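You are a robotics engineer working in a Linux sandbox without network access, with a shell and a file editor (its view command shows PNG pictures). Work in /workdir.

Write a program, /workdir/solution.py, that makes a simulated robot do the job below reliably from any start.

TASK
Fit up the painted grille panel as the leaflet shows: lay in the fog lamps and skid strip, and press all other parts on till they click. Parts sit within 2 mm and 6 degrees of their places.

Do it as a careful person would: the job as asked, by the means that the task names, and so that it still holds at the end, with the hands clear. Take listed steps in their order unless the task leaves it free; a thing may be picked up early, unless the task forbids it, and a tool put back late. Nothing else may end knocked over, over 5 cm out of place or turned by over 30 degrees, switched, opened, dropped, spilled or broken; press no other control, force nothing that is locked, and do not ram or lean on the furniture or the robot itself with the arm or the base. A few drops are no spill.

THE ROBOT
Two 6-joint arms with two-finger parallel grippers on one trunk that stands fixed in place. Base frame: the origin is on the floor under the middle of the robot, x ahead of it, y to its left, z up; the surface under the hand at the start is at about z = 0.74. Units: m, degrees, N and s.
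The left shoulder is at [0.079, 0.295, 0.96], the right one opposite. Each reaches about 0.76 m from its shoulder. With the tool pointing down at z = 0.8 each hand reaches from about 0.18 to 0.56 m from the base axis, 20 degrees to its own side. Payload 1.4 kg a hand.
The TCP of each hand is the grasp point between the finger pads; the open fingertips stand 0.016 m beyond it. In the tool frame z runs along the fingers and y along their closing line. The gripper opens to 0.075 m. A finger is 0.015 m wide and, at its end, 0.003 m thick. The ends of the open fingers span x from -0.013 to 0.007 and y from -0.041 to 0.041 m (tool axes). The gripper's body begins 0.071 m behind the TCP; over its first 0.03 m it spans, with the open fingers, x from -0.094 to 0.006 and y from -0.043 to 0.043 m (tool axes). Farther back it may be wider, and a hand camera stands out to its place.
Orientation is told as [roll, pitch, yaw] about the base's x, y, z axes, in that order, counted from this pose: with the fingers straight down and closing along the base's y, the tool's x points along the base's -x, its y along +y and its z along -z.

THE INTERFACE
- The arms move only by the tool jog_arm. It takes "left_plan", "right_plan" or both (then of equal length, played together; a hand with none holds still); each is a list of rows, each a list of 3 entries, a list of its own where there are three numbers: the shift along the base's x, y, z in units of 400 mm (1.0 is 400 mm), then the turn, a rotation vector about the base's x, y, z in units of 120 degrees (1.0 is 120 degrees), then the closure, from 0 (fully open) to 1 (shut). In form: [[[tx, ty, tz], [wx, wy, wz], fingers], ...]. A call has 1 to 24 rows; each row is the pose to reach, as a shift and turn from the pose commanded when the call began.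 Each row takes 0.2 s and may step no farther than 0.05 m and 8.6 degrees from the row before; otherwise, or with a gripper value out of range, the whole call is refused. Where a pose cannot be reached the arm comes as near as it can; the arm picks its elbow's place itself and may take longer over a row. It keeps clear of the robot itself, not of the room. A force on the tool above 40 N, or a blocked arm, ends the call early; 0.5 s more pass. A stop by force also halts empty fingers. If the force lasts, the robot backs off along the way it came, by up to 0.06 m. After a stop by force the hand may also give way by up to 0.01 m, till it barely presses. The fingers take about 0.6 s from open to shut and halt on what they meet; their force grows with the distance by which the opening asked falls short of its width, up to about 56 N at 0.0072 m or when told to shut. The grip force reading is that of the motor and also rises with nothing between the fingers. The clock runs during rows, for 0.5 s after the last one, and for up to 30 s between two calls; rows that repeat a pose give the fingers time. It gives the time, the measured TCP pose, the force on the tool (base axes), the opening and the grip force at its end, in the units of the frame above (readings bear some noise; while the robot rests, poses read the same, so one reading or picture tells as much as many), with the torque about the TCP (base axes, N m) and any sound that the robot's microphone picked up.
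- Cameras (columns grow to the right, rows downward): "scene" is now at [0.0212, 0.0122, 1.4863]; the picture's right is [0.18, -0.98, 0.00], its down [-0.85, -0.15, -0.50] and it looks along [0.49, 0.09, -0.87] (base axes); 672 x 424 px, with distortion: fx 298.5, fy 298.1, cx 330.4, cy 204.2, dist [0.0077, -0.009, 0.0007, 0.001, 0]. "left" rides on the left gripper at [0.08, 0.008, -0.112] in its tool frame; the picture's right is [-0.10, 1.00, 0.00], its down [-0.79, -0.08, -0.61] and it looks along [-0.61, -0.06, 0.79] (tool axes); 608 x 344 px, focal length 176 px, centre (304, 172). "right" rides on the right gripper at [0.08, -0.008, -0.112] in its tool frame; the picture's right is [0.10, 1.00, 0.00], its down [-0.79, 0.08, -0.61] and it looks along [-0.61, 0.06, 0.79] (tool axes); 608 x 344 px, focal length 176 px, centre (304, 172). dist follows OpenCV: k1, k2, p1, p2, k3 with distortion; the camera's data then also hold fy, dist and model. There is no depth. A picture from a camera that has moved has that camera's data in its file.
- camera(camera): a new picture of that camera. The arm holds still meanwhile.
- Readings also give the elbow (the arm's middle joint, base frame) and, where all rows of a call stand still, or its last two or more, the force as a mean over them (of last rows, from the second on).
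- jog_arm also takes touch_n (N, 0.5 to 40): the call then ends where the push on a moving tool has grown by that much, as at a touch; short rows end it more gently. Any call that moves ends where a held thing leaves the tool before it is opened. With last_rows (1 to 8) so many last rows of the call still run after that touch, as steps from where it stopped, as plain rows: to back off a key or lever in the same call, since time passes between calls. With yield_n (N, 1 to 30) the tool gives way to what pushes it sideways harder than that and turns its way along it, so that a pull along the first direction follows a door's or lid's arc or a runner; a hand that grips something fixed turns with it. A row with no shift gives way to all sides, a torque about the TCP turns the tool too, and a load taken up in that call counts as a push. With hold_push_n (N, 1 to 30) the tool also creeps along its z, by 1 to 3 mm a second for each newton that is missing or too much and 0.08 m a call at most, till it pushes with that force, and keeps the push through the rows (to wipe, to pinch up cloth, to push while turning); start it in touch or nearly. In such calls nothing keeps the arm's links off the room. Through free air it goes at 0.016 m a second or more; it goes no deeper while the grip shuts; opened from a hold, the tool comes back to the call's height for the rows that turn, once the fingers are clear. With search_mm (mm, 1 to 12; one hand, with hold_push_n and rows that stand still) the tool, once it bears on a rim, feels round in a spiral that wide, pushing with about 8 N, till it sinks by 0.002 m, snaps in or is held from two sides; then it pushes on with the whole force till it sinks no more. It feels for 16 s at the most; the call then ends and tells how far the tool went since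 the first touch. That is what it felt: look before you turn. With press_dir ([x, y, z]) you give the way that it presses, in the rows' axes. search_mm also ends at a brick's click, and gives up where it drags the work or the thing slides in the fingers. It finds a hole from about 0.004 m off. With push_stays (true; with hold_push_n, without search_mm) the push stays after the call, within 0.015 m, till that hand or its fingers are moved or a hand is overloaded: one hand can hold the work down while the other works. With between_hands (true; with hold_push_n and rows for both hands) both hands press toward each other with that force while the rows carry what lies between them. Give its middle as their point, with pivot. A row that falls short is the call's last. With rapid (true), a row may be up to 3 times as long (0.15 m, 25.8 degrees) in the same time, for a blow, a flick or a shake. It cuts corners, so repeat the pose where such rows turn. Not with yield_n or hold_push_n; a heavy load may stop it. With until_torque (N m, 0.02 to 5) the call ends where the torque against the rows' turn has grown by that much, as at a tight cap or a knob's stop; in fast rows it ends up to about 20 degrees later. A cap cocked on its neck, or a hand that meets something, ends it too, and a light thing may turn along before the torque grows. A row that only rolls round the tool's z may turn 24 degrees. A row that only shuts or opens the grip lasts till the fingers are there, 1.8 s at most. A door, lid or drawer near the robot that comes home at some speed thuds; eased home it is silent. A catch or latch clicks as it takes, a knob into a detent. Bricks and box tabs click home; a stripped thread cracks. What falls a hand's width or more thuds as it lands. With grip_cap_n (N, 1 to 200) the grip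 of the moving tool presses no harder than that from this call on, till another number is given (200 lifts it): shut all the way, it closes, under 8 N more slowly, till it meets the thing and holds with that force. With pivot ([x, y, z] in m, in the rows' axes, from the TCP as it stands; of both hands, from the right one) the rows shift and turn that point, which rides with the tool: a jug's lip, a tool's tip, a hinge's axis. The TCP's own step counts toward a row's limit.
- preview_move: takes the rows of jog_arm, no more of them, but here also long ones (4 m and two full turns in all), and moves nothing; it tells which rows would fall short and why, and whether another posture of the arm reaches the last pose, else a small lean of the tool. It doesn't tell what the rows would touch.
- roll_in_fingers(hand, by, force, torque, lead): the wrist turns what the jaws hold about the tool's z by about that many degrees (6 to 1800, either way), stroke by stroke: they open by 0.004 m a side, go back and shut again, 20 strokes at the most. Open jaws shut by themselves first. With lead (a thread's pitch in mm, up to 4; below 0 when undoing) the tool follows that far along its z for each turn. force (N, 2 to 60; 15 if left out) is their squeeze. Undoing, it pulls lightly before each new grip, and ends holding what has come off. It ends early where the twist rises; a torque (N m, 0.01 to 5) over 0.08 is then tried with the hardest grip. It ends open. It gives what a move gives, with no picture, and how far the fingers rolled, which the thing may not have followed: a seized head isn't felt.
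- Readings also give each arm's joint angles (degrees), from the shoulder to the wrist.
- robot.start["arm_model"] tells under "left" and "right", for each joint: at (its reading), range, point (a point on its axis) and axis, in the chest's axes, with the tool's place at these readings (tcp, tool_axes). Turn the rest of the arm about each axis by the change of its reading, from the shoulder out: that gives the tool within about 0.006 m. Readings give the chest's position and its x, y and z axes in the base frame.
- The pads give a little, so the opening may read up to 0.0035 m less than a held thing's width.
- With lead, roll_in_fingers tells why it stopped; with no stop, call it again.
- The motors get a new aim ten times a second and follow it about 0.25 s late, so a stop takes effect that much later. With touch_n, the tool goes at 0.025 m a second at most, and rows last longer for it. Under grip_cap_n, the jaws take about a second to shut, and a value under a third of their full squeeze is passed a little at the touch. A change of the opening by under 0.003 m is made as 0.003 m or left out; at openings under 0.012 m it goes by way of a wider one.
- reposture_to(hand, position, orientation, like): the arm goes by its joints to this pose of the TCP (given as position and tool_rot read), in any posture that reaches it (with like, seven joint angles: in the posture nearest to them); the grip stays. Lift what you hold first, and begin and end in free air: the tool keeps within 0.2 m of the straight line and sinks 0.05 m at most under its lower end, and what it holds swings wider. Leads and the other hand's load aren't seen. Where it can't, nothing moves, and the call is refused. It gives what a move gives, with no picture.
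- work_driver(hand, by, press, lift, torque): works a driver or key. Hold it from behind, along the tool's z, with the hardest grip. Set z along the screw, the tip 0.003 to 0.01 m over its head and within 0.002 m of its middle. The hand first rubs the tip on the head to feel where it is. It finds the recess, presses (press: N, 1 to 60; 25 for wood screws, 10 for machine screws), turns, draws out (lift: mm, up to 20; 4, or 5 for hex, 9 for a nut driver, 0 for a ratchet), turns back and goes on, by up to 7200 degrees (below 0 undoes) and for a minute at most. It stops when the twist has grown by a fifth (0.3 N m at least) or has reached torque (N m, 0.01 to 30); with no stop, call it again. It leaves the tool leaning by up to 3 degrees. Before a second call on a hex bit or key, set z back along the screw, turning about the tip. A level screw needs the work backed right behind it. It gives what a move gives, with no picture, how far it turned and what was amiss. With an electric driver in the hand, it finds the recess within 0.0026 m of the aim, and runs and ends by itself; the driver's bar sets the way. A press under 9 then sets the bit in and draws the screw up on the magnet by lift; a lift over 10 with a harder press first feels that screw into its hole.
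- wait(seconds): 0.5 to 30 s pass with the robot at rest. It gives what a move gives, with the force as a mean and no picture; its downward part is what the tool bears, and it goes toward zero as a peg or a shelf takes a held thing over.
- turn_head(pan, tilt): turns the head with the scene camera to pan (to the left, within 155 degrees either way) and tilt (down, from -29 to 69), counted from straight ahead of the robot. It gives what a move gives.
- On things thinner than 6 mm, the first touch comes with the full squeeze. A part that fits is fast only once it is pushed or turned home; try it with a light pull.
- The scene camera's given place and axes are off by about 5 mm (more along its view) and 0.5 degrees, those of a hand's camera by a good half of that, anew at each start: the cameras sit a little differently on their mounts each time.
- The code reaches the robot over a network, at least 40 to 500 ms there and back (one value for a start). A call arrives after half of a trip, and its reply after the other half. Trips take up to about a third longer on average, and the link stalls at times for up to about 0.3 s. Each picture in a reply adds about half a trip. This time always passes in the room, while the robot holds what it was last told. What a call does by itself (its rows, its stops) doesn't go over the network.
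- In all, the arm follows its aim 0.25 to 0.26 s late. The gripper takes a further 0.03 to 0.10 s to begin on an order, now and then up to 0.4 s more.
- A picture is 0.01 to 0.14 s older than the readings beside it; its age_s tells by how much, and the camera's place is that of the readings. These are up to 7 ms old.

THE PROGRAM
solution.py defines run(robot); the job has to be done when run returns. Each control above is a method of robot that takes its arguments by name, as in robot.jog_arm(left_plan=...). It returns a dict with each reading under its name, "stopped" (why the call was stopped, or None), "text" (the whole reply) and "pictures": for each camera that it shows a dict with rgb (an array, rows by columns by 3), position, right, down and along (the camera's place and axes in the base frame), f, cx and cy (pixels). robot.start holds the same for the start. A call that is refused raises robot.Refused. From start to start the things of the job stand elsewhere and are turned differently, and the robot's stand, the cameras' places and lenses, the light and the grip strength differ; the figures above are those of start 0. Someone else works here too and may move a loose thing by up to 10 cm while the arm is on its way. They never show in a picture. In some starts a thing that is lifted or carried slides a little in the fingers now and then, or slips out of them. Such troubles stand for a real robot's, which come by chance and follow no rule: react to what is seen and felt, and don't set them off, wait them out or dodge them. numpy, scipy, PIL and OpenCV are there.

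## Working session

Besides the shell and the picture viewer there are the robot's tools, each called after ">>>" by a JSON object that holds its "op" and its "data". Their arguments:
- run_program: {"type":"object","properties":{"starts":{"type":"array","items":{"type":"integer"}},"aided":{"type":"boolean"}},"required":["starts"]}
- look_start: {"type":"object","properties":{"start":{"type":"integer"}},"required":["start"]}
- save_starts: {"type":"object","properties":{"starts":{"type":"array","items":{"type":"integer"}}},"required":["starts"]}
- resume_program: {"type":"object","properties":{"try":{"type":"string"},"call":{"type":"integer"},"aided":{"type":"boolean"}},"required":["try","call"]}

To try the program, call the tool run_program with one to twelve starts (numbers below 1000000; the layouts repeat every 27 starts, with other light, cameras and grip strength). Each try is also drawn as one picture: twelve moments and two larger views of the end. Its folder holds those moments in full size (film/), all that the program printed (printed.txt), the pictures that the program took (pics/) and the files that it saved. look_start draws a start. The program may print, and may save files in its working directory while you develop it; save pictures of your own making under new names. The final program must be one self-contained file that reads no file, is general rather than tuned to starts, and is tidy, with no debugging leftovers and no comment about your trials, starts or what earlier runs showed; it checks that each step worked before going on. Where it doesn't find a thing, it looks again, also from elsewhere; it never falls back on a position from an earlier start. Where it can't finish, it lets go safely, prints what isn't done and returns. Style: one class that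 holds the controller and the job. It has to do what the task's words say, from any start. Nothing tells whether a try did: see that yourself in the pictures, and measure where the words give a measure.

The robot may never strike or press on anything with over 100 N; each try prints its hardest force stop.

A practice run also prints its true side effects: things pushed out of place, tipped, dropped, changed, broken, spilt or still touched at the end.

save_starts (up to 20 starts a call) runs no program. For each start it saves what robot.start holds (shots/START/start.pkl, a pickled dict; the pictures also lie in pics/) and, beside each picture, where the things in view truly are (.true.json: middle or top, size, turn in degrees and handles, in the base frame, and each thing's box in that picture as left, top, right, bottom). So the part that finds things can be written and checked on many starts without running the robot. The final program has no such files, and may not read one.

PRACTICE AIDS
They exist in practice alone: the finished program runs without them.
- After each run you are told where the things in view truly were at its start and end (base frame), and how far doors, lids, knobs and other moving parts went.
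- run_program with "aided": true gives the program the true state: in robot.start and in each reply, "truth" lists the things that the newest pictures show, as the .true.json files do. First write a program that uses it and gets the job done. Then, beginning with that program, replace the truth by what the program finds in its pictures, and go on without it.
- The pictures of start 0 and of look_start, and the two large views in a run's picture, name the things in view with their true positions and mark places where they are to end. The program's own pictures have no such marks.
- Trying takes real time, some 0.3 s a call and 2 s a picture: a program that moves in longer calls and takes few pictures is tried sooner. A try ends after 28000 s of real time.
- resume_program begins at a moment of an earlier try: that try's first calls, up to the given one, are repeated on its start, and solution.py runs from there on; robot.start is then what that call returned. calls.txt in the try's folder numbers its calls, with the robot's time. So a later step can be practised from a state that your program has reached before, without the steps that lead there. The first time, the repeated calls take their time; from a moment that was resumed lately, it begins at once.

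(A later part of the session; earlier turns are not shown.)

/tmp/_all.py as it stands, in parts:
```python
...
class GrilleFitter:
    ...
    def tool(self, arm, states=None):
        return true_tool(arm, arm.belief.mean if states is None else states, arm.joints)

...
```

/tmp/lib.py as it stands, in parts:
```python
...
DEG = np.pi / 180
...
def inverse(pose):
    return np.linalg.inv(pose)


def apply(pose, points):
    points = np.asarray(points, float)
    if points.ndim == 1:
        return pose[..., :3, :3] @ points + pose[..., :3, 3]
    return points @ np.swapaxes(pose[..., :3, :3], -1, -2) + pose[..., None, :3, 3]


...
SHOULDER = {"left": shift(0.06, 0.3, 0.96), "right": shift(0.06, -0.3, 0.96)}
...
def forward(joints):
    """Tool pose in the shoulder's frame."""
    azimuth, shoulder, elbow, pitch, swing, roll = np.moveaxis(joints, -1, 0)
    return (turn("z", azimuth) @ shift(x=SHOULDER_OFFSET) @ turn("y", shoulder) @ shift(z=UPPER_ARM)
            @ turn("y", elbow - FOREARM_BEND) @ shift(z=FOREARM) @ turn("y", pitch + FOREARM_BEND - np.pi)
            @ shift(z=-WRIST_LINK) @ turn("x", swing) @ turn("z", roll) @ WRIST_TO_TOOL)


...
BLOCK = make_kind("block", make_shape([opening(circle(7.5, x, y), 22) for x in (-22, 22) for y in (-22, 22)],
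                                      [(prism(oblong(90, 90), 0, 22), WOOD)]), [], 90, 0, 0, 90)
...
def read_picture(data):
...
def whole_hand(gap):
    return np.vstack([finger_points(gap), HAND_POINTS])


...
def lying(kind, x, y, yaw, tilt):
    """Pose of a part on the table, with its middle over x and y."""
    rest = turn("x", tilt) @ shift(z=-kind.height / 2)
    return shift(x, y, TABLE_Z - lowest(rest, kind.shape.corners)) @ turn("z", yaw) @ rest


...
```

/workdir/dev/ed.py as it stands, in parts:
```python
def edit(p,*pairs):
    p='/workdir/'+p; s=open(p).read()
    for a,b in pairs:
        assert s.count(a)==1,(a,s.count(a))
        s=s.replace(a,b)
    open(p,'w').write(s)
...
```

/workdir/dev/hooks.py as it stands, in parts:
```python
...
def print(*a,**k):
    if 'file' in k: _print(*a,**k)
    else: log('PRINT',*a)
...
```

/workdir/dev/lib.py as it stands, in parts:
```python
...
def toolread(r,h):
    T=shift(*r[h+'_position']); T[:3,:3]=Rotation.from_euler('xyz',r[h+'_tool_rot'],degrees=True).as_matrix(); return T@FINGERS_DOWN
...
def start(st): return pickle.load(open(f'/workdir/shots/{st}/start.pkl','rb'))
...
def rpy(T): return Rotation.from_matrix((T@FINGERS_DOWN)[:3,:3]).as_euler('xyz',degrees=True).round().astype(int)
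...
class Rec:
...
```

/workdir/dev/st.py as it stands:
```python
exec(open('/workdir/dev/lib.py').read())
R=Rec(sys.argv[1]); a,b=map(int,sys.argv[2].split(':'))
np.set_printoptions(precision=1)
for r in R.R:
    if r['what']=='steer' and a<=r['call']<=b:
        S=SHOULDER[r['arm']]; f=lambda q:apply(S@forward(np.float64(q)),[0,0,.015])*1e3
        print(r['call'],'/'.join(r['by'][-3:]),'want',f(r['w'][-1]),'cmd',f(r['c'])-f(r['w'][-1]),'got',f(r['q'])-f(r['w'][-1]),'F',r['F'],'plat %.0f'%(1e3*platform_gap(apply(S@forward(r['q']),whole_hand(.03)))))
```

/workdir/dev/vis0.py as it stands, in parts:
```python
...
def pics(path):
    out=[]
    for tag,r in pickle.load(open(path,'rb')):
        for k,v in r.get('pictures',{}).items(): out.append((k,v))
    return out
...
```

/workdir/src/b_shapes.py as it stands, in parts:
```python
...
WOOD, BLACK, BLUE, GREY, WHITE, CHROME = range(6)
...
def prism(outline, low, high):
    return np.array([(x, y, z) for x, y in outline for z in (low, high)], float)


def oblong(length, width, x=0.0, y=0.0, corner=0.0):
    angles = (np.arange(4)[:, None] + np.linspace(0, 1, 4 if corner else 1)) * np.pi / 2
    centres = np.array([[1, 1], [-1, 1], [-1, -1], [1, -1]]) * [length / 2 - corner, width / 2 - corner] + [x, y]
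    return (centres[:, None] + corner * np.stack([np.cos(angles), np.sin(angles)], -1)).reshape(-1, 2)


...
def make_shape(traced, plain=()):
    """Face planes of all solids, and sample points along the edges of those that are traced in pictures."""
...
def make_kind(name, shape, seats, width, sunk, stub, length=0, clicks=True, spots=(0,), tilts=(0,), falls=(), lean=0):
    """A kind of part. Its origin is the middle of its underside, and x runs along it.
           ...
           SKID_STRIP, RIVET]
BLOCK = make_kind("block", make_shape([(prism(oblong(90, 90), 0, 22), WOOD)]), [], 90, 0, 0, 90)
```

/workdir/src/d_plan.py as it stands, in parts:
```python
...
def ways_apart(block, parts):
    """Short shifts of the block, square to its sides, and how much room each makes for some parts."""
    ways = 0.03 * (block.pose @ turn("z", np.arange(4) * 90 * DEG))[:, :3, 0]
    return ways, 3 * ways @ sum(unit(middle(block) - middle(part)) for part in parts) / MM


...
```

```bash
cd /workdir && python3 dev/st.py 048_start3013 116:131; python3 -c "
import cv2,numpy as np
ims=[cv2.imread('runs/048_start3013/i%03d.jpg'%n) for n in (30,31,33,34)]
cv2.imwrite('v/a.png',np.vstack([np.hstack(ims[:2]),np.hstack(ims[2:])]))"; cat dev/lib.py | head -60
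```

```text
118 pick/travel/cross want [ 184.  -347.9  777.3] cmd [-1.8 -0.  -1.1] got [ 0.5 -0.6  0.4] F [-0.2 -0.2  0.4] plat 6
120 straddle/settle/go want [ 180.2 -350.   770.4] cmd [-0.7  0.5 -0.9] got [2.1 0.2 0.2] F [ 0.8 -0.1 -0.7] plat 6
121 g/touch_down/go want [ 170.7 -354.5  745.6] cmd [ 3.   0.3 -0.7] got [ 2.7  4.5 17. ] F [ 1.5  0.  13.4] plat 3
122 pick/straddle/go want [ 182.4 -348.9  776.3] cmd [1. 1. 1.] got [0.4 2.4 0. ] F [-0.3  0.   0. ] plat 5
124 straddle/settle/go want [ 181.9 -350.1  770.1] cmd [-0.9 -0.6 -1. ] got [ 1.1  1.5 -0.6] F [0.6 0.2 0.2] plat 7
125 g/touch_down/go want [ 172.2 -354.9  745.3] cmd [ 2.1  0.3 -0.8] got [ 0.2  7.  18.9] F [ 1.5 -0.5 14.4] plat 2
126 pick/straddle/go want [ 182.4 -348.8  776.1] cmd [ 0.3 -0.   1. ] got [-0.5  1.6  0.1] F [-0.2 -0.9 -0.2] plat 5
128 straddle/settle/go want [ 184.2 -351.5  769.9] cmd [ 0.4 -1.4 -1.1] got [1.  1.1 0.8] F [-0.8  0.9  2.1] plat 9
129 g/touch_down/go want [ 174.5 -356.4  745.1] cmd [ 1.6  0.3 -0.8] got [ 1.6  6.8 22.4] F [ 3.  -1.4 17.2] plat 4
130 pick/straddle/go want [ 182.3 -348.9  776. ] cmd [-0.   0.4  1. ] got [2.2 1.6 1.5] F [ 0.6 -0.8  0.8] plat 6
"""dev: load the src pieces into one namespace, with a tap on trace()"""
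import glob,pickle,json,time,sys,os
_src=''.join(open(f).read() for f in sorted(glob.glob('/workdir/src/[a-y]_*.py')))
_src=_src.replace("    fit.share = fit.length /","    fit.dbg=(edges,targets,weight,misfit(state),project(picture, apply(place(state), edges.points)))\n    fit.share = fit.length /")
open('/tmp/_all.py','w').write(_src)
exec(compile(_src,'/tmp/_all.py','exec'))
np.set_printoptions(precision=2,suppress=True,linewidth=200)
def save(n,im): cv2.imwrite('/workdir/v/'+n+'.png',np.clip(im,0,255).astype(np.uint8)[...,::-1] if im.ndim==3 else im)
def toolread(r,h):
    T=shift(*r[h+'_position']); T[:3,:3]=Rotation.from_euler('xyz',r[h+'_tool_rot'],degrees=True).as_matrix(); return T@FINGERS_DOWN
def oldlog(st):
    D=f'/workdir/runs/006_start{st}'; L=pickle.load(open(D+'/log.pkl','rb'))
    for i,(t,r) in enumerate(L):
        if t.startswith('cam'): yield t,(lambda r=r:read_picture(list(pickle.load(open(D+'/'+r['pictures'],'rb')).values())[0])),L[i-1][1]
def start(st): return pickle.load(open(f'/workdir/shots/{st}/start.pkl','rb'))
def truth(st): return json.load(open(f'/workdir/shots/{st}/pics/000_scene.true.json'))['things']
def draw(pic,fits,box=None,z=2,size=None):
    if box is None: box=(0,0,pic.rgb.shape[1],pic.rgb.shape[0])
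    x0,y0,x1,y1=[int(v) for v in box]
    if size: z=size/(x1-x0)
    M=np.array([[z,0,(0.5-x0)*z-.5],[0,z,(0.5-y0)*z-.5]])
    im=cv2.warpAffine(pic.rgb,M,(int(round((x1-x0)*z)),int(round((y1-y0)*z))),flags=cv2.INTER_CUBIC).clip(0,255).astype(np.uint8)
    for f in fits:
        if not hasattr(f,'dbg'): continue
        e,t,w,r,px=f.dbg
        for p,ww,rr,w0 in zip(px,w,r,e.weight):
            q=M@[*p,1]; cv2.circle(im,(int(q[0]*16),int(q[1]*16)),12,(0,255,0) if abs(rr)<1 and ww>.3*w0 else (255,0,0),-1,cv2.LINE_AA,4)
    return im
def grid(ims,n):
    ims=list(ims)+[np.zeros_like(ims[0])]*(-len(ims)%n)
    return np.vstack([np.hstack(ims[i:i+n]) for i in range(0,len(ims),n)])
KINDS={k.name:k for k in LEAFLET}
def truth_parts(T):
    out=[]
    for t in T:
        k=KINDS.get(t['name'])
        if k: out.append(SimpleNamespace(kind=k,tilt=k.tilts[0],pose=lying(k,*t['centre'][:2],t['yaw']*DEG,k.tilts[0]),seat=None))
    return out
def rpy(T): return Rotation.from_matrix((T@FINGERS_DOWN)[:3,:3]).as_euler('xyz',degrees=True).round().astype(int)
SHAPES={k.name:k.shape for k in LEAFLET+[BLOCK]}; SHAPES.update({'panel':PANEL,'palm':PALM,'f1':FINGERS[1],'f-1':FINGERS[-1]})
class Rec:
    def __init__(s,name):
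        s.d='/workdir/runs/'+name; s.R=pickle.load(open(s.d+'/rec.pkl','rb')); s.pics={r['n']:r for r in s.R if r['what']=='pic'}; s.fits=[r for r in s.R if r['what']=='fit']
    def pic(s,n): return read_picture(dict(s.pics[n]['data'],rgb=cv2.imread(s.d+'/i%03d.jpg'%n)[...,::-1]))
def bod(L): return [(SHAPES[n],p) for n,p in L if n in SHAPES]
def asfit(pic,f,key='T'):
    e=outline(pic,moved(f[key],bod(f['bodies'])),bod(f['others'])); px=project(pic,e.points)
    return SimpleNamespace(dbg=(e,px,e.weight,0*e.weight,px))
def label(im,t): im=np.ascontiguousarray(im); cv2.putText(im,str(t),(3,14),0,.45,(255,255,0),1,cv2.LINE_AA); return im
def crop(pic,f,fits,half=45,size=300,t=''):
    c=project(pic,apply(f['T'],bod(f['bodies'])[0][0].centre)); c=np.clip(c,30,[578,314]); return label(draw(pic,fits,(c[0]-half,c[1]-half,int(c[0]-half)+2*half,int(c[1]-half)+2*half),size=size),t)
def plot(series,w=300,h=200,t='',lim=None):
    im=np.full((h,w,3),255,np.uint8); A=np.vstack([np.column_stack(s) for s in series]); lo,hi=(A.min(0),A.max(0)) if lim is None else np.array(lim,float)
    for s,c in zip(series,[(200,0,0),(0,0,220),(0,150,0),(200,120,0),(0,0,0),(150,0,150)]*9):
        P=((np.column_stack(s)-lo)/(hi-lo+1e-9)*[w-20,-(h-36)]+[10,h-16]).astype(np.int32); cv2.polylines(im,[P],False,c,1,cv2.LINE_AA)
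        for p in P: cv2.circle(im,tuple(int(v) for v in p),2,c,-1)
    cv2.putText(im,'%s y %.2f..%.2f'%(t,lo[1],hi[1]),(3,12),0,.4,(0,0,0),1,cv2.LINE_AA); cv2.putText(im,'x %.2f..%.2f'%(lo[0],hi[0]),(3,h-3),0,.4,(0,0,0),1,cv2.LINE_AA); im[:,-1]=0; im[-1]=0; return im
def picjoints(R,n):
    h=R.pics[n]['cam']; st=int(R.d.split('start')[1])%27; r=start(st)
    mount=inverse(toolread(r,h))@read_picture(r['pictures'][h]).pose
```

View /workdir/v/a.png

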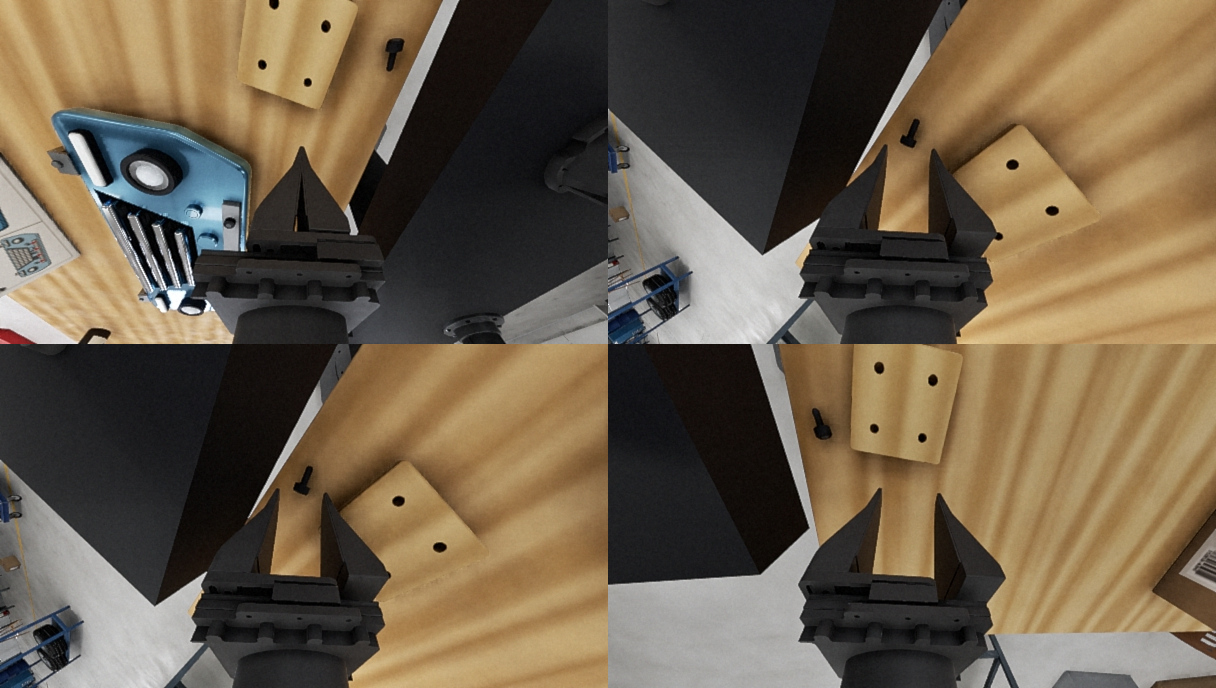

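```bash
cd /workdir && cat > /tmp/t.py <<'E'
exec(open('/workdir/dev/lib.py').read())
R=Rec('048_start3013')
# estimated tool pose: from rivet fit (camera pose) at pic 31
r=start(16); mount=inverse(toolread(r,'right'))@read_picture(r['pictures']['right']).pose
rd=read_picture(dict(R.pics[31]['data'],rgb=np.zeros((2,2,3)))).pose@inverse(mount)
print('read',rd[:3,3]*1e3,rpy(rd))
N=[r for r in R.R if r['what']=='notice' and r['n']==30][0]
print([ (p[0],p[1][:3,3]) for p in N['parts'] if not p[2]])
part=[p for p in N['parts'] if not p[2]][0][1]
f=[f for f in R.fits if f['n']==31 and f['name']=='push rivet'][0]
cam=part@inverse(f['T0']); tool=cam@inverse(mount)
print('tool',tool[:3,3]*1e3,rpy(tool))
q=[r for r in R.R if r['what']=='steer' and r['call']==121][0]['q']
T=tool@inverse(rd)@SHOULDER['right']@forward(q)
block=lying(BLOCK,.2868,-.3332,78*DEG,0.)
P=whole_hand(.036); W=apply(T,P); B=apply(inverse(block),W)*1e3
d=np.maximum(np.abs(B[:,:2]).max(1)-45,B[:,2]-22)
for i in np.argsort(d)[:10]: print(P[i]*1e3,B[i],d[i])
E
python3 /tmp/t.py
```

```text
read [ 191.73 -349.3   791.1 ] [-25  17 -67]
[('push rivet', array([ 0.18, -0.33,  0.74]))]
tool [ 208.04 -348.4   787.04] [-23  16 -69]
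[-30.06  21.51 -11.  ] [-46.12  47.48  22.56] 2.476894304006919
[-37.42  21.91 -20.  ] [-51.93  38.92  27.86] 6.927880061226453
[-11.78  23.83 -11.  ] [-30.17  55.29  27.47] 10.289976900275427
[-22.99  21.08  -3.  ] [-40.57  55.41  18.04] 10.413064710674753
[-15.48  26.89 -20.  ] [-31.47  46.76  32.91] 10.914462103545652
[-47.22  22.46 -32.  ] [-59.67  27.5   34.94] 14.67382485829986
[-8.29 22.69 -3.  ] [-27.9   61.87  22.08] 16.868216930005772
[  6.45  29.11 -20.  ] [-12.67  56.52  39.03] 17.026611552422374
[-20.42  30.97 -32.  ] [-33.19  35.39  40.17] 18.173314193620357
[-15.9   20.65   5.  ] [-35.    63.36  13.52] 18.357586742015805
```

```bash
cd /workdir && python3 - <<'E'
exec(open('/workdir/dev/ed.py').read())
edit('src/b_shapes.py',('BLOCK = make_kind("block", make_shape([(prism(oblong(90, 90), 0, 22), WOOD)]), [], 90, 0, 0, 90)','BLOCK = make_kind("block", make_shape([(prism(oblong(94, 94), 0, 23), WOOD)]), [], 94, 0, 0, 94)  # with a margin'))
edit('src/d_plan.py',('ways = 0.03 * (block.pose','ways = 0.037 * (block.pose'))
E
dev/build.sh dev/full.py; ls dev; cat dev/sum.sh 2>/dev/null | head
```

```text
1945 solution.py
alltruth.py
base0.py
bias.py
blocks.py
bodyfit.py
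build.sh
cal.pkl
cal0.pkl
cal1.pkl
cal7.pkl
calcam.py
calib.py
calib2.py
calib3.py
camtilt.py
camtilt2.py
contact.py
core.py
crop.py
depths.py
detall.py
dettest.py
diperr.py
dipq.py
dips.py
e1.py
e2.py
e21.py
e22.py
e25.py
e3.py
e4.py
e5.py
e6.py
e7.py
e8.py
e9.py
early.py
ed.py
ends.py
fallen.py
fallen2.py
far.py
far2.py
farlist.py
felt.py
fin.py
fitfing.py
fitparts.py
fitshape.py
fitviews.py
fl.sh
fp.py
fric.py
full.py
gripstat.py
hasfallen.py
hooks.py
hovertest.py
kin.py
kinlib.py
lastat.py
layouts.pkl
lengthwise.py
lib.py
lifted.py
ln.sh
meas.pkl
mkresume.py
mont.py
moves.py
near.py
nearblock.py
notice.py
oldcal.py
panel0.py
panels.pkl
phead.py
pickset.py
pics.py
pinned.py
plantest.py
presses.py
presstest.py
prevfit.py
prevfit2.py
rd.sh
res.py
rs.sh
seated.py
seefit.py
seepanel.py
setseq.py
setstat.py
settle.py
shoves.py
shovetest.py
sl.sh
slatgap.py
slatreg.py
slatz.py
slides.py
slips.py
st.py
stack.py
state.py
steers.py
stops.py
stripdips.py
sunk.py
swept.py
t_drag.py
t_edge.py
t_grip.py
t_home.py
t_radar.py
t_shove.py
topple.py
tr.py
trials.py
vis0.py
why.py
```

>>> {"op": "run_program", "data": {"starts": [4012,4039,4020,3999,4018,4013,4017,4014,4015,4016,4019,4021], "aided": true}}

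```text
start 4012: the program ran to its end; ended at 1946 s after 962 calls; force stops 0; side effects: none; picture: runs/049_start4012/film.png
truly, at the start (base frame, m): fog lamp middle [0.472, 0.463, 0.758], turned 18.0 degrees; fog lamp middle [0.714, 0.333, 0.758], turned -36.0 degrees; skid strip middle [0.348, -0.435, 0.746], turned -5.0 degrees; longest chrome slat middle [0.263, 0.232, 0.747], turned -99.0 degrees; long chrome slat middle [0.26, -0.111, 0.747], turned 84.0 degrees; short chrome slat middle [0.21, -0.119, 0.747], turned -88.0 degrees; shortest chrome slat middle [0.323, 0.208, 0.747], turned -79.0 degrees; lamp ring middle [0.564, 0.329, 0.749], turned -18.0 degrees; lamp ring middle [0.368, 0.348, 0.749], turned -88.0 degrees; running lamp middle [0.649, 0.431, 0.749], turned -93.0 degrees; running lamp middle [0.465, 0.321, 0.749], turned 111.0 degrees; parking sensor middle [0.603, -0.139, 0.75], turned -3.0 degrees; parking sensor middle [0.376, -0.368, 0.75], turned -77.0 degrees; radar cover middle [0.544, -0.411, 0.748], turned -120.0 degrees; front camera middle [0.453, -0.291, 0.751], turned 139.0 degrees; towing eye cover middle [0.342, -0.531, 0.748], turned 23.0 degrees
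truly, at the end (base frame, m): fog lamp middle [0.461, 0.179, 0.776], turned -154.0 degrees; fog lamp middle [0.428, -0.192, 0.776], turned -105.0 degrees; skid strip middle [0.357, 0.001, 0.777], turned 85.0 degrees; longest chrome slat middle [0.517, -0.013, 0.779], turned -95.0 degrees; long chrome slat middle [0.489, -0.011, 0.779], turned 85.0 degrees; short chrome slat middle [0.461, -0.008, 0.779], turned 85.0 degrees; shortest chrome slat middle [0.433, -0.006, 0.779], turned -95.0 degrees; lamp ring middle [0.461, 0.178, 0.783], turned -63.0 degrees; lamp ring middle [0.429, -0.192, 0.783], turned -67.0 degrees; running lamp middle [0.494, -0.2, 0.776], turned -95.0 degrees; running lamp middle [0.527, 0.175, 0.776], turned 85.0 degrees; parking sensor middle [0.42, 0.12, 0.772], turned 33.0 degrees; parking sensor middle [0.398, -0.127, 0.772], turned -107.0 degrees; radar cover middle [0.4, 0.057, 0.775], turned -95.0 degrees; front camera middle [0.395, -0.003, 0.775], turned 85.0 degrees; towing eye cover middle [0.39, -0.062, 0.775], turned -133.0 degrees

start 4039: the program ran to its end; ended at 489 s after 183 calls; force stops 0; side effects: none; picture: runs/049_start4039/film.png
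truly, at the start (base frame, m): fog lamp middle [0.472, 0.463, 0.758], turned 18.0 degrees; fog lamp middle [0.714, 0.333, 0.758], turned -36.0 degrees; skid strip middle [0.348, -0.435, 0.746], turned -5.0 degrees; longest chrome slat middle [0.263, 0.232, 0.747], turned -99.0 degrees; long chrome slat middle [0.26, -0.111, 0.747], turned 84.0 degrees; short chrome slat middle [0.21, -0.119, 0.747], turned -88.0 degrees; shortest chrome slat middle [0.323, 0.208, 0.747], turned -79.0 degrees; lamp ring middle [0.564, 0.329, 0.749], turned -18.0 degrees; lamp ring middle [0.368, 0.348, 0.749], turned -88.0 degrees; running lamp middle [0.649, 0.431, 0.749], turned -93.0 degrees; running lamp middle [0.465, 0.321, 0.749], turned 111.0 degrees; parking sensor middle [0.603, -0.139, 0.75], turned -3.0 degrees; parking sensor middle [0.376, -0.368, 0.75], turned -77.0 degrees; radar cover middle [0.544, -0.411, 0.748], turned -120.0 degrees; front camera middle [0.453, -0.291, 0.751], turned 139.0 degrees; towing eye cover middle [0.342, -0.531, 0.748], turned 23.0 degrees
truly, at the end (base frame, m): fog lamp middle [0.472, 0.463, 0.758], turned 18.0 degrees; fog lamp middle [0.714, 0.333, 0.758], turned -36.0 degrees; skid strip middle [0.348, -0.435, 0.746], turned -5.0 degrees; longest chrome slat middle [0.279, 0.143, 0.746], turned -77.0 degrees; long chrome slat middle [0.26, -0.111, 0.747], turned 84.0 degrees; short chrome slat middle [0.496, -0.508, 0.747], turned -143.0 degrees; shortest chrome slat middle [0.323, 0.208, 0.747], turned -79.0 degrees; lamp ring middle [0.564, 0.329, 0.749], turned -18.0 degrees; lamp ring middle [0.368, 0.348, 0.749], turned -88.0 degrees; running lamp middle [0.649, 0.431, 0.749], turned -93.0 degrees; running lamp middle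 [0.465, 0.321, 0.749], turned 111.0 degrees; parking sensor middle [0.603, -0.139, 0.75], turned -3.0 degrees; parking sensor middle [0.376, -0.368, 0.75], turned -77.0 degrees; radar cover middle [0.544, -0.411, 0.748], turned -120.0 degrees; front camera middle [0.453, -0.291, 0.751], turned 139.0 degrees; towing eye cover middle [0.342, -0.531, 0.748], turned 23.0 degrees

start 4020: the program ran to its end; ended at 2607 s after 1116 calls; force stops 0; side effects: none; picture: runs/049_start4020/film.png
truly, at the start (base frame, m): fog lamp middle [0.454, 0.4, 0.758], turned 30.0 degrees; fog lamp middle [0.335, 0.614, 0.758], turned -147.0 degrees; skid strip middle [0.486, -0.322, 0.746], turned -86.0 degrees; longest chrome slat middle [0.263, 0.254, 0.747], turned -91.0 degrees; long chrome slat middle [0.384, 0.057, 0.747], turned -92.0 degrees; short chrome slat middle [0.324, 0.001, 0.747], turned -90.0 degrees; shortest chrome slat middle [0.363, 0.262, 0.747], turned -74.0 degrees; lamp ring middle [0.305, 0.52, 0.749], turned -142.0 degrees; lamp ring middle [0.689, 0.35, 0.749], turned 8.0 degrees; running lamp middle [0.311, 0.427, 0.749], turned -51.0 degrees; running lamp middle [0.62, 0.539, 0.749], turned -123.0 degrees; parking sensor middle [0.633, 0.049, 0.75], turned -141.0 degrees; parking sensor middle [0.744, -0.225, 0.75], turned -9.0 degrees; radar cover middle [0.283, -0.09, 0.748], turned 79.0 degrees; front camera middle [0.535, -0.204, 0.751], turned -46.0 degrees; towing eye cover middle [0.654, -0.154, 0.748], turned -86.0 degrees
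truly, at the end (base frame, m): fog lamp middle [0.483, 0.323, 0.776], turned 12.0 degrees; fog lamp middle [0.527, -0.047, 0.776], turned 114.0 degrees; skid strip middle [0.418, 0.127, 0.777], turned -83.0 degrees; longest chrome slat middle [0.577, 0.146, 0.779], turned -83.0 degrees; long chrome slat middle [0.549, 0.143, 0.779], turned 97.0 degrees; short chrome slat middle [0.521, 0.14, 0.779], turned -83.0 degrees; shortest chrome slat middle [0.493, 0.136, 0.779], turned -83.0 degrees; lamp ring middle [0.483, 0.322, 0.783], turned 148.0 degrees; lamp ring middle [0.527, -0.047, 0.783], turned -72.0 degrees; running lamp middle [0.549, 0.332, 0.776], turned -83.0 degrees; running lamp middle [0.593, -0.041, 0.776], turned -83.0 degrees; parking sensor middle [0.455, 0.257, 0.772], turned 85.0 degrees; parking sensor middle [0.484, 0.01, 0.772], turned 40.0 degrees; radar cover middle [0.448, 0.192, 0.775], turned -83.0 degrees; front camera middle [0.455, 0.132, 0.775], turned 97.0 degrees; towing eye cover middle [0.462, 0.072, 0.775], turned -27.0 degrees

start 3999: the program ran to its end; ended at 2454 s after 1077 calls; force stops 0; side effects: none; picture: runs/049_start3999/film.png
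truly, at the start (base frame, m): fog lamp middle [0.713, 0.08, 0.758], turned 59.0 degrees; fog lamp middle [0.733, 0.304, 0.758], turned -52.0 degrees; skid strip middle [0.567, -0.449, 0.746], turned -3.0 degrees; longest chrome slat middle [0.342, 0.219, 0.747], turned -92.0 degrees; long chrome slat middle [0.379, -0.045, 0.747], turned -85.0 degrees; short chrome slat middle [0.35, -0.065, 0.747], turned 95.0 degrees; shortest chrome slat middle [0.403, 0.069, 0.747], turned -82.0 degrees; lamp ring middle [0.425, 0.304, 0.749], turned -135.0 degrees; lamp ring middle [0.523, 0.406, 0.749], turned -151.0 degrees; running lamp middle [0.654, 0.291, 0.749], turned 88.0 degrees; running lamp middle [0.314, 0.426, 0.749], turned 15.0 degrees; parking sensor middle [0.697, 0.001, 0.75], turned -162.0 degrees; parking sensor middle [0.687, -0.207, 0.75], turned -154.0 degrees; radar cover middle [0.478, -0.246, 0.748], turned 174.0 degrees; front camera middle [0.329, -0.393, 0.751], turned -53.0 degrees; towing eye cover middle [0.358, -0.465, 0.748], turned 3.0 degrees
truly, at the end (base frame, m): fog lamp middle [0.524, 0.2, 0.776], turned 152.0 degrees; fog lamp middle [0.559, -0.17, 0.776], turned 36.0 degrees; skid strip middle [0.454, 0.007, 0.777], turned 95.0 degrees; longest chrome slat middle [0.613, 0.022, 0.779], turned -85.0 degrees; long chrome slat middle [0.586, 0.019, 0.779], turned -85.0 degrees; short chrome slat middle [0.558, 0.016, 0.779], turned 95.0 degrees; shortest chrome slat middle [0.53, 0.014, 0.779], turned -85.0 degrees; lamp ring middle [0.524, 0.2, 0.783], turned 8.0 degrees; lamp ring middle [0.559, -0.17, 0.783], turned -1.0 degrees; running lamp middle [0.625, -0.166, 0.776], turned 95.0 degrees; running lamp middle [0.59, 0.208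, 0.776], turned 95.0 degrees; parking sensor middle [0.494, 0.135, 0.772], turned 118.0 degrees; parking sensor middle [0.518, -0.112, 0.772], turned -142.0 degrees; radar cover middle [0.486, 0.07, 0.775], turned 95.0 degrees; front camera middle [0.492, 0.01, 0.775], turned 95.0 degrees; towing eye cover middle [0.498, -0.049, 0.775], turned 91.0 degrees

start 4018: the program ran to its end; ended at 2301 s after 1100 calls; force stops 0; side effects: none; picture: runs/049_start4018/film.png
truly, at the start (base frame, m): fog lamp middle [0.619, 0.261, 0.758], turned -122.0 degrees; fog lamp middle [0.735, 0.225, 0.758], turned 125.0 degrees; skid strip middle [0.673, -0.553, 0.746], turned -8.0 degrees; longest chrome slat middle [0.368, 0.023, 0.747], turned -92.0 degrees; long chrome slat middle [0.462, -0.066, 0.747], turned 93.0 degrees; short chrome slat middle [0.379, -0.233, 0.747], turned -88.0 degrees; shortest chrome slat middle [0.419, -0.092, 0.747], turned 97.0 degrees; lamp ring middle [0.759, 0.115, 0.749], turned -134.0 degrees; lamp ring middle [0.704, 0.359, 0.749], turned -141.0 degrees; running lamp middle [0.465, 0.259, 0.749], turned -176.0 degrees; running lamp middle [0.414, 0.191, 0.749], turned -113.0 degrees; parking sensor middle [0.615, -0.424, 0.75], turned -18.0 degrees; parking sensor middle [0.418, -0.258, 0.75], turned -92.0 degrees; radar cover middle [0.384, -0.527, 0.748], turned 94.0 degrees; front camera middle [0.539, -0.424, 0.751], turned 180.0 degrees; towing eye cover middle [0.34, -0.281, 0.748], turned 103.0 degrees
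truly, at the end (base frame, m): fog lamp middle [0.579, 0.099, 0.776], turned -154.0 degrees; fog lamp middle [0.589, -0.273, 0.776], turned -113.0 degrees; skid strip middle [0.496, -0.089, 0.777], turned 92.0 degrees; longest chrome slat middle [0.656, -0.085, 0.779], turned -88.0 degrees; long chrome slat middle [0.628, -0.086, 0.779], turned 92.0 degrees; short chrome slat middle [0.6, -0.087, 0.779], turned 92.0 degrees; shortest chrome slat middle [0.572, -0.087, 0.779], turned -88.0 degrees; lamp ring middle [0.579, 0.099, 0.783], turned 165.0 degrees; lamp ring middle [0.589, -0.273, 0.783], turned -29.0 degrees; running lamp middle [0.645, 0.103, 0.776], turned -88.0 degrees; running lamp middle [0.655, -0.273, 0.776], turned 92.0 degrees; parking sensor middle [0.545, 0.036, 0.772], turned 52.0 degrees; parking sensor middle [0.551, -0.212, 0.772], turned -89.0 degrees; radar cover middle [0.532, -0.028, 0.775], turned 92.0 degrees; front camera middle [0.534, -0.088, 0.775], turned 92.0 degrees; towing eye cover middle [0.536, -0.148, 0.775], turned -70.0 degrees

start 4013: the program ran to its end; ended at 2324 s after 1021 calls; force stops 0; side effects: none; picture: runs/049_start4013/film.png
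truly, at the start (base frame, m): fog lamp middle [0.327, 0.555, 0.758], turned 84.0 degrees; fog lamp middle [0.593, 0.334, 0.758], turned -137.0 degrees; skid strip middle [0.49, -0.37, 0.746], turned -174.0 degrees; longest chrome slat middle [0.298, 0.151, 0.747], turned -89.0 degrees; long chrome slat middle [0.34, 0.021, 0.747], turned -85.0 degrees; short chrome slat middle [0.262, -0.117, 0.747], turned -92.0 degrees; shortest chrome slat middle [0.357, 0.306, 0.747], turned -93.0 degrees; lamp ring middle [0.426, 0.369, 0.749], turned -143.0 degrees; lamp ring middle [0.54, 0.534, 0.749], turned 60.0 degrees; running lamp middle [0.364, 0.459, 0.749], turned -139.0 degrees; running lamp middle [0.429, 0.522, 0.749], turned -98.0 degrees; parking sensor middle [0.357, -0.182, 0.75], turned 148.0 degrees; parking sensor middle [0.444, -0.45, 0.75], turned 34.0 degrees; radar cover middle [0.45, -0.291, 0.748], turned 23.0 degrees; front camera middle [0.652, -0.159, 0.751], turned -12.0 degrees; towing eye cover middle [0.604, -0.253, 0.748], turned -176.0 degrees
truly, at the end (base frame, m): fog lamp middle [0.499, 0.252, 0.776], turned -56.0 degrees; fog lamp middle [0.501, -0.12, 0.776], turned 113.0 degrees; skid strip middle [0.413, 0.066, 0.777], turned -90.0 degrees; longest chrome slat middle [0.572, 0.067, 0.779], turned 90.0 degrees; long chrome slat middle [0.544, 0.067, 0.779], turned 90.0 degrees; short chrome slat middle [0.516, 0.067, 0.779], turned -90.0 degrees; shortest chrome slat middle [0.488, 0.066, 0.779], turned 90.0 degrees; lamp ring middle [0.499, 0.252, 0.783], turned -20.0 degrees; lamp ring middle [0.501, -0.12, 0.783], turned 54.0 degrees; running lamp middle [0.565, 0.255, 0.776], turned -90.0 degrees; running lamp middle [0.567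, -0.121, 0.776], turned 90.0 degrees; parking sensor middle [0.465, -0.058, 0.772], turned -162.0 degrees; parking sensor middle [0.464, 0.19, 0.772], turned 90.0 degrees; radar cover middle [0.45, 0.126, 0.775], turned 90.0 degrees; front camera middle [0.45, 0.066, 0.775], turned 90.0 degrees; towing eye cover middle [0.451, 0.006, 0.775], turned 156.0 degrees

start 4017: the program ran to its end; ended at 2068 s after 1010 calls; force stops 0; side effects: none; picture: runs/049_start4017/film.png
truly, at the start (base frame, m): fog lamp middle [0.523, 0.491, 0.758], turned -163.0 degrees; fog lamp middle [0.586, 0.306, 0.758], turned 121.0 degrees; skid strip middle [0.503, -0.423, 0.746], turned -170.0 degrees; longest chrome slat middle [0.265, 0.175, 0.747], turned -82.0 degrees; long chrome slat middle [0.36, -0.095, 0.747], turned -90.0 degrees; short chrome slat middle [0.231, 0.102, 0.747], turned -88.0 degrees; shortest chrome slat middle [0.326, 0.114, 0.747], turned -84.0 degrees; lamp ring middle [0.607, 0.404, 0.749], turned -91.0 degrees; lamp ring middle [0.364, 0.496, 0.749], turned 35.0 degrees; running lamp middle [0.264, 0.343, 0.749], turned -143.0 degrees; running lamp middle [0.423, 0.397, 0.749], turned -95.0 degrees; parking sensor middle [0.596, 0.145, 0.75], turned 77.0 degrees; parking sensor middle [0.689, -0.169, 0.75], turned 36.0 degrees; radar cover middle [0.311, -0.207, 0.748], turned 77.0 degrees; front camera middle [0.633, -0.008, 0.751], turned -158.0 degrees; towing eye cover middle [0.612, -0.065, 0.748], turned 42.0 degrees
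truly, at the end (base frame, m): fog lamp middle [0.448, 0.245, 0.776], turned 82.0 degrees; fog lamp middle [0.49, -0.125, 0.776], turned 33.0 degrees; skid strip middle [0.381, 0.05, 0.777], turned -84.0 degrees; longest chrome slat middle [0.54, 0.068, 0.779], turned -84.0 degrees; long chrome slat middle [0.513, 0.065, 0.779], turned -84.0 degrees; short chrome slat middle [0.485, 0.062, 0.779], turned -84.0 degrees; shortest chrome slat middle [0.457, 0.058, 0.779], turned -83.0 degrees; lamp ring middle [0.49, -0.125, 0.783], turned -177.0 degrees; lamp ring middle [0.448, 0.245, 0.783], turned -75.0 degrees; running lamp middle [0.556, -0.12, 0.776], turned 96.0 degrees; running lamp middle [0.513, 0.254, 0.776], turned 96.0 degrees; parking sensor middle [0.419, 0.179, 0.772], turned 114.0 degrees; parking sensor middle [0.447, -0.067, 0.772], turned 32.0 degrees; radar cover middle [0.413, 0.114, 0.775], turned 96.0 degrees; front camera middle [0.419, 0.054, 0.775], turned 96.0 degrees; towing eye cover middle [0.426, -0.005, 0.775], turned 27.0 degrees

start 4014: the program ran to its end; ended at 2230 s after 1078 calls; force stops 0; side effects: none; picture: runs/049_start4014/film.png
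truly, at the start (base frame, m): fog lamp middle [0.205, 0.388, 0.758], turned 7.0 degrees; fog lamp middle [0.566, 0.428, 0.758], turned -76.0 degrees; skid strip middle [0.452, -0.365, 0.746], turned 2.0 degrees; longest chrome slat middle [0.205, 0.218, 0.747], turned -85.0 degrees; long chrome slat middle [0.259, -0.089, 0.747], turned -85.0 degrees; short chrome slat middle [0.181, 0.012, 0.747], turned 101.0 degrees; shortest chrome slat middle [0.261, 0.262, 0.747], turned 121.0 degrees; lamp ring middle [0.483, 0.435, 0.749], turned 18.0 degrees; lamp ring middle [0.428, 0.523, 0.749], turned 13.0 degrees; running lamp middle [0.3, 0.398, 0.749], turned -38.0 degrees; running lamp middle [0.265, 0.558, 0.749], turned -112.0 degrees; parking sensor middle [0.461, -0.31, 0.75], turned 106.0 degrees; parking sensor middle [0.278, -0.414, 0.75], turned 2.0 degrees; radar cover middle [0.623, -0.205, 0.748], turned -134.0 degrees; front camera middle [0.2, -0.141, 0.751], turned 110.0 degrees; towing eye cover middle [0.489, -0.184, 0.748], turned 80.0 degrees
truly, at the end (base frame, m): fog lamp middle [0.443, -0.087, 0.776], turned -157.0 degrees; fog lamp middle [0.408, 0.283, 0.776], turned -16.0 degrees; skid strip middle [0.338, 0.09, 0.777], turned 95.0 degrees; longest chrome slat middle [0.497, 0.105, 0.779], turned -85.0 degrees; long chrome slat middle [0.469, 0.102, 0.779], turned -85.0 degrees; short chrome slat middle [0.442, 0.1, 0.779], turned 96.0 degrees; shortest chrome slat middle [0.414, 0.097, 0.779], turned 96.0 degrees; lamp ring middle [0.408, 0.283, 0.783], turned 85.0 degrees; lamp ring middle [0.443, -0.087, 0.783], turned -60.0 degrees; running lamp middle [0.474, 0.291, 0.776], turned -85.0 degrees; running lamp middle [0.509,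 -0.083, 0.776], turned 95.0 degrees; parking sensor middle [0.378, 0.218, 0.772], turned -95.0 degrees; parking sensor middle [0.401, -0.029, 0.772], turned 97.0 degrees; radar cover middle [0.37, 0.153, 0.775], turned -85.0 degrees; front camera middle [0.376, 0.093, 0.775], turned 95.0 degrees; towing eye cover middle [0.381, 0.034, 0.775], turned 130.0 degrees

start 4015: the program ran to its end; ended at 1759 s after 882 calls; force stops 0; side effects: none; picture: runs/049_start4015/film.png
truly, at the start (base frame, m): fog lamp middle [0.29, 0.223, 0.758], turned -10.0 degrees; fog lamp middle [0.31, 0.313, 0.758], turned 0.0 degrees; skid strip middle [0.407, -0.52, 0.746], turned 1.0 degrees; longest chrome slat middle [0.242, 0.027, 0.747], turned -94.0 degrees; long chrome slat middle [0.295, -0.239, 0.747], turned -87.0 degrees; short chrome slat middle [0.234, -0.229, 0.747], turned -92.0 degrees; shortest chrome slat middle [0.315, 0.079, 0.747], turned 103.0 degrees; lamp ring middle [0.449, 0.263, 0.749], turned -108.0 degrees; lamp ring middle [0.558, 0.237, 0.749], turned -163.0 degrees; running lamp middle [0.38, 0.367, 0.749], turned 106.0 degrees; running lamp middle [0.476, 0.392, 0.749], turned -1.0 degrees; parking sensor middle [0.68, -0.429, 0.75], turned -116.0 degrees; parking sensor middle [0.571, -0.321, 0.75], turned -38.0 degrees; radar cover middle [0.455, -0.403, 0.748], turned 104.0 degrees; front camera middle [0.427, -0.584, 0.751], turned 94.0 degrees; towing eye cover middle [0.297, -0.045, 0.748], turned -49.0 degrees
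truly, at the end (base frame, m): fog lamp middle [0.463, -0.269, 0.776], turned -45.0 degrees; fog lamp middle [0.457, 0.102, 0.776], turned -2.0 degrees; skid strip middle [0.373, -0.085, 0.777], turned 91.0 degrees; longest chrome slat middle [0.532, -0.083, 0.779], turned 91.0 degrees; long chrome slat middle [0.504, -0.083, 0.779], turned -89.0 degrees; short chrome slat middle [0.476, -0.084, 0.779], turned -89.0 degrees; shortest chrome slat middle [0.448, -0.084, 0.779], turned 91.0 degrees; lamp ring middle [0.458, 0.102, 0.783], turned -129.0 degrees; lamp ring middle [0.463, -0.27, 0.783], turned 94.0 degrees; running lamp middle [0.524, 0.105, 0.776], turned 91.0 degrees; running lamp middle [0.529, -0.271, 0.776], turned 91.0 degrees; parking sensor middle [0.423, 0.04, 0.772], turned -52.0 degrees; parking sensor middle [0.426, -0.208, 0.772], turned 25.0 degrees; radar cover middle [0.409, -0.024, 0.775], turned -89.0 degrees; front camera middle [0.41, -0.084, 0.775], turned 91.0 degrees; towing eye cover middle [0.411, -0.144, 0.775], turned 63.0 degrees

start 4016: the program ran to its end; ended at 1919 s after 918 calls; force stops 0; side effects: none; picture: runs/049_start4016/film.png
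truly, at the start (base frame, m): fog lamp middle [0.577, 0.399, 0.758], turned 17.0 degrees; fog lamp middle [0.696, 0.29, 0.758], turned 137.0 degrees; skid strip middle [0.624, -0.194, 0.746], turned -104.0 degrees; longest chrome slat middle [0.312, 0.16, 0.747], turned -92.0 degrees; long chrome slat middle [0.332, -0.12, 0.747], turned -93.0 degrees; short chrome slat middle [0.291, -0.119, 0.747], turned -97.0 degrees; shortest chrome slat middle [0.384, 0.216, 0.747], turned -80.0 degrees; lamp ring middle [0.386, 0.482, 0.749], turned -65.0 degrees; lamp ring middle [0.581, 0.266, 0.749], turned -108.0 degrees; running lamp middle [0.379, 0.084, 0.749], turned -175.0 degrees; running lamp middle [0.423, 0.365, 0.749], turned 108.0 degrees; parking sensor middle [0.422, -0.275, 0.75], turned 23.0 degrees; parking sensor middle [0.505, -0.299, 0.75], turned 152.0 degrees; radar cover middle [0.49, -0.402, 0.748], turned 69.0 degrees; front camera middle [0.327, -0.434, 0.751], turned 79.0 degrees; towing eye cover middle [0.58, -0.405, 0.748], turned 61.0 degrees
truly, at the end (base frame, m): fog lamp middle [0.536, 0.182, 0.776], turned -9.0 degrees; fog lamp middle [0.493, -0.188, 0.776], turned 84.0 degrees; skid strip middle [0.427, 0.007, 0.777], turned 83.0 degrees; longest chrome slat middle [0.586, -0.012, 0.779], turned -97.0 degrees; long chrome slat middle [0.558, -0.008, 0.779], turned -97.0 degrees; short chrome slat middle [0.53, -0.005, 0.779], turned -97.0 degrees; shortest chrome slat middle [0.503, -0.002, 0.779], turned -97.0 degrees; lamp ring middle [0.536, 0.181, 0.783], turned 91.0 degrees; lamp ring middle [0.493, -0.188, 0.783], turned 136.0 degrees; running lamp middle [0.559, -0.198, 0.776], turned -97.0 degrees; running lamp middle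 [0.601, 0.176, 0.776], turned 83.0 degrees; parking sensor middle [0.465, -0.122, 0.772], turned 30.0 degrees; parking sensor middle [0.493, 0.124, 0.772], turned -117.0 degrees; radar cover middle [0.472, 0.062, 0.775], turned 83.0 degrees; front camera middle [0.465, 0.002, 0.775], turned 83.0 degrees; towing eye cover middle [0.458, -0.057, 0.775], turned -125.0 degrees

start 4019: the program ran to its end; ended at 2134 s after 903 calls; force stops 0; side effects: none; picture: runs/049_start4019/film.png
truly, at the start (base frame, m): fog lamp middle [0.662, 0.241, 0.758], turned 6.0 degrees; fog lamp middle [0.649, 0.079, 0.758], turned -46.0 degrees; skid strip middle [0.546, -0.439, 0.746], turned 0.0 degrees; longest chrome slat middle [0.271, 0.142, 0.747], turned -95.0 degrees; long chrome slat middle [0.506, -0.222, 0.747], turned 176.0 degrees; short chrome slat middle [0.284, -0.102, 0.747], turned -93.0 degrees; shortest chrome slat middle [0.336, 0.182, 0.747], turned 65.0 degrees; lamp ring middle [0.548, 0.33, 0.749], turned -98.0 degrees; lamp ring middle [0.531, 0.479, 0.749], turned 153.0 degrees; running lamp middle [0.607, 0.419, 0.749], turned 101.0 degrees; running lamp middle [0.359, 0.362, 0.749], turned -48.0 degrees; parking sensor middle [0.367, -0.108, 0.75], turned -148.0 degrees; parking sensor middle [0.647, -0.168, 0.75], turned 12.0 degrees; radar cover middle [0.592, -0.289, 0.748], turned 37.0 degrees; front camera middle [0.712, -0.169, 0.751], turned 67.0 degrees; towing eye cover middle [0.347, -0.171, 0.748], turned 36.0 degrees
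truly, at the end (base frame, m): fog lamp middle [0.51, 0.212, 0.776], turned 39.0 degrees; fog lamp middle [0.49, -0.159, 0.776], turned -68.0 degrees; skid strip middle [0.412, 0.031, 0.777], turned 87.0 degrees; longest chrome slat middle [0.572, 0.022, 0.779], turned -93.0 degrees; long chrome slat middle [0.544, 0.024, 0.779], turned -93.0 degrees; short chrome slat middle [0.516, 0.025, 0.779], turned -93.0 degrees; shortest chrome slat middle [0.488, 0.027, 0.779], turned 87.0 degrees; lamp ring middle [0.51, 0.212, 0.783], turned -132.0 degrees; lamp ring middle [0.49, -0.159, 0.783], turned 155.0 degrees; running lamp middle [0.556, -0.165, 0.776], turned -93.0 degrees; running lamp middle [0.576, 0.211, 0.776], turned -93.0 degrees; parking sensor middle [0.471, 0.152, 0.772], turned 71.0 degrees; parking sensor middle [0.457, -0.096, 0.772], turned 47.0 degrees; radar cover middle [0.453, 0.089, 0.775], turned 87.0 degrees; front camera middle [0.45, 0.029, 0.775], turned 87.0 degrees; towing eye cover middle [0.447, -0.031, 0.775], turned 16.0 degrees

start 4021: the program ran to its end; ended at 2162 s after 954 calls; force stops 0; side effects: none; picture: runs/049_start4021/film.png
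truly, at the start (base frame, m): fog lamp middle [0.32, 0.249, 0.758], turned -104.0 degrees; fog lamp middle [0.64, 0.049, 0.758], turned 2.0 degrees; skid strip middle [0.407, -0.623, 0.746], turned 156.0 degrees; longest chrome slat middle [0.262, -0.012, 0.747], turned -92.0 degrees; long chrome slat middle [0.304, -0.274, 0.747], turned 90.0 degrees; short chrome slat middle [0.266, -0.262, 0.747], turned -89.0 degrees; shortest chrome slat middle [0.349, -0.007, 0.747], turned -89.0 degrees; lamp ring middle [0.425, 0.166, 0.749], turned 22.0 degrees; lamp ring middle [0.285, 0.163, 0.749], turned 124.0 degrees; running lamp middle [0.451, 0.241, 0.749], turned -174.0 degrees; running lamp middle [0.358, 0.33, 0.749], turned -154.0 degrees; parking sensor middle [0.21, -0.352, 0.75], turned 68.0 degrees; parking sensor middle [0.644, -0.299, 0.75], turned 166.0 degrees; radar cover middle [0.65, -0.118, 0.748], turned 140.0 degrees; front camera middle [0.595, -0.459, 0.751], turned -15.0 degrees; towing eye cover middle [0.642, -0.411, 0.748], turned -93.0 degrees
truly, at the end (base frame, m): fog lamp middle [0.483, 0.038, 0.776], turned -120.0 degrees; fog lamp middle [0.465, -0.334, 0.776], turned 16.0 degrees; skid strip middle [0.386, -0.143, 0.777], turned -93.0 degrees; longest chrome slat middle [0.546, -0.151, 0.779], turned 87.0 degrees; long chrome slat middle [0.518, -0.15, 0.779], turned 87.0 degrees; short chrome slat middle [0.49, -0.149, 0.779], turned -93.0 degrees; shortest chrome slat middle [0.462, -0.147, 0.779], turned -93.0 degrees; lamp ring middle [0.483, 0.038, 0.783], turned 18.0 degrees; lamp ring middle [0.465, -0.334, 0.783], turned 163.0 degrees; running lamp middle [0.531, -0.339, 0.776], turned 87.0 degrees; running lamp middle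 [0.549, 0.037, 0.776], turned -93.0 degrees; parking sensor middle [0.432, -0.27, 0.772], turned 142.0 degrees; parking sensor middle [0.444, -0.022, 0.772], turned 172.0 degrees; radar cover middle [0.427, -0.086, 0.775], turned 88.0 degrees; front camera middle [0.424, -0.145, 0.775], turned 87.0 degrees; towing eye cover middle [0.421, -0.205, 0.775], turned -73.0 degrees
```

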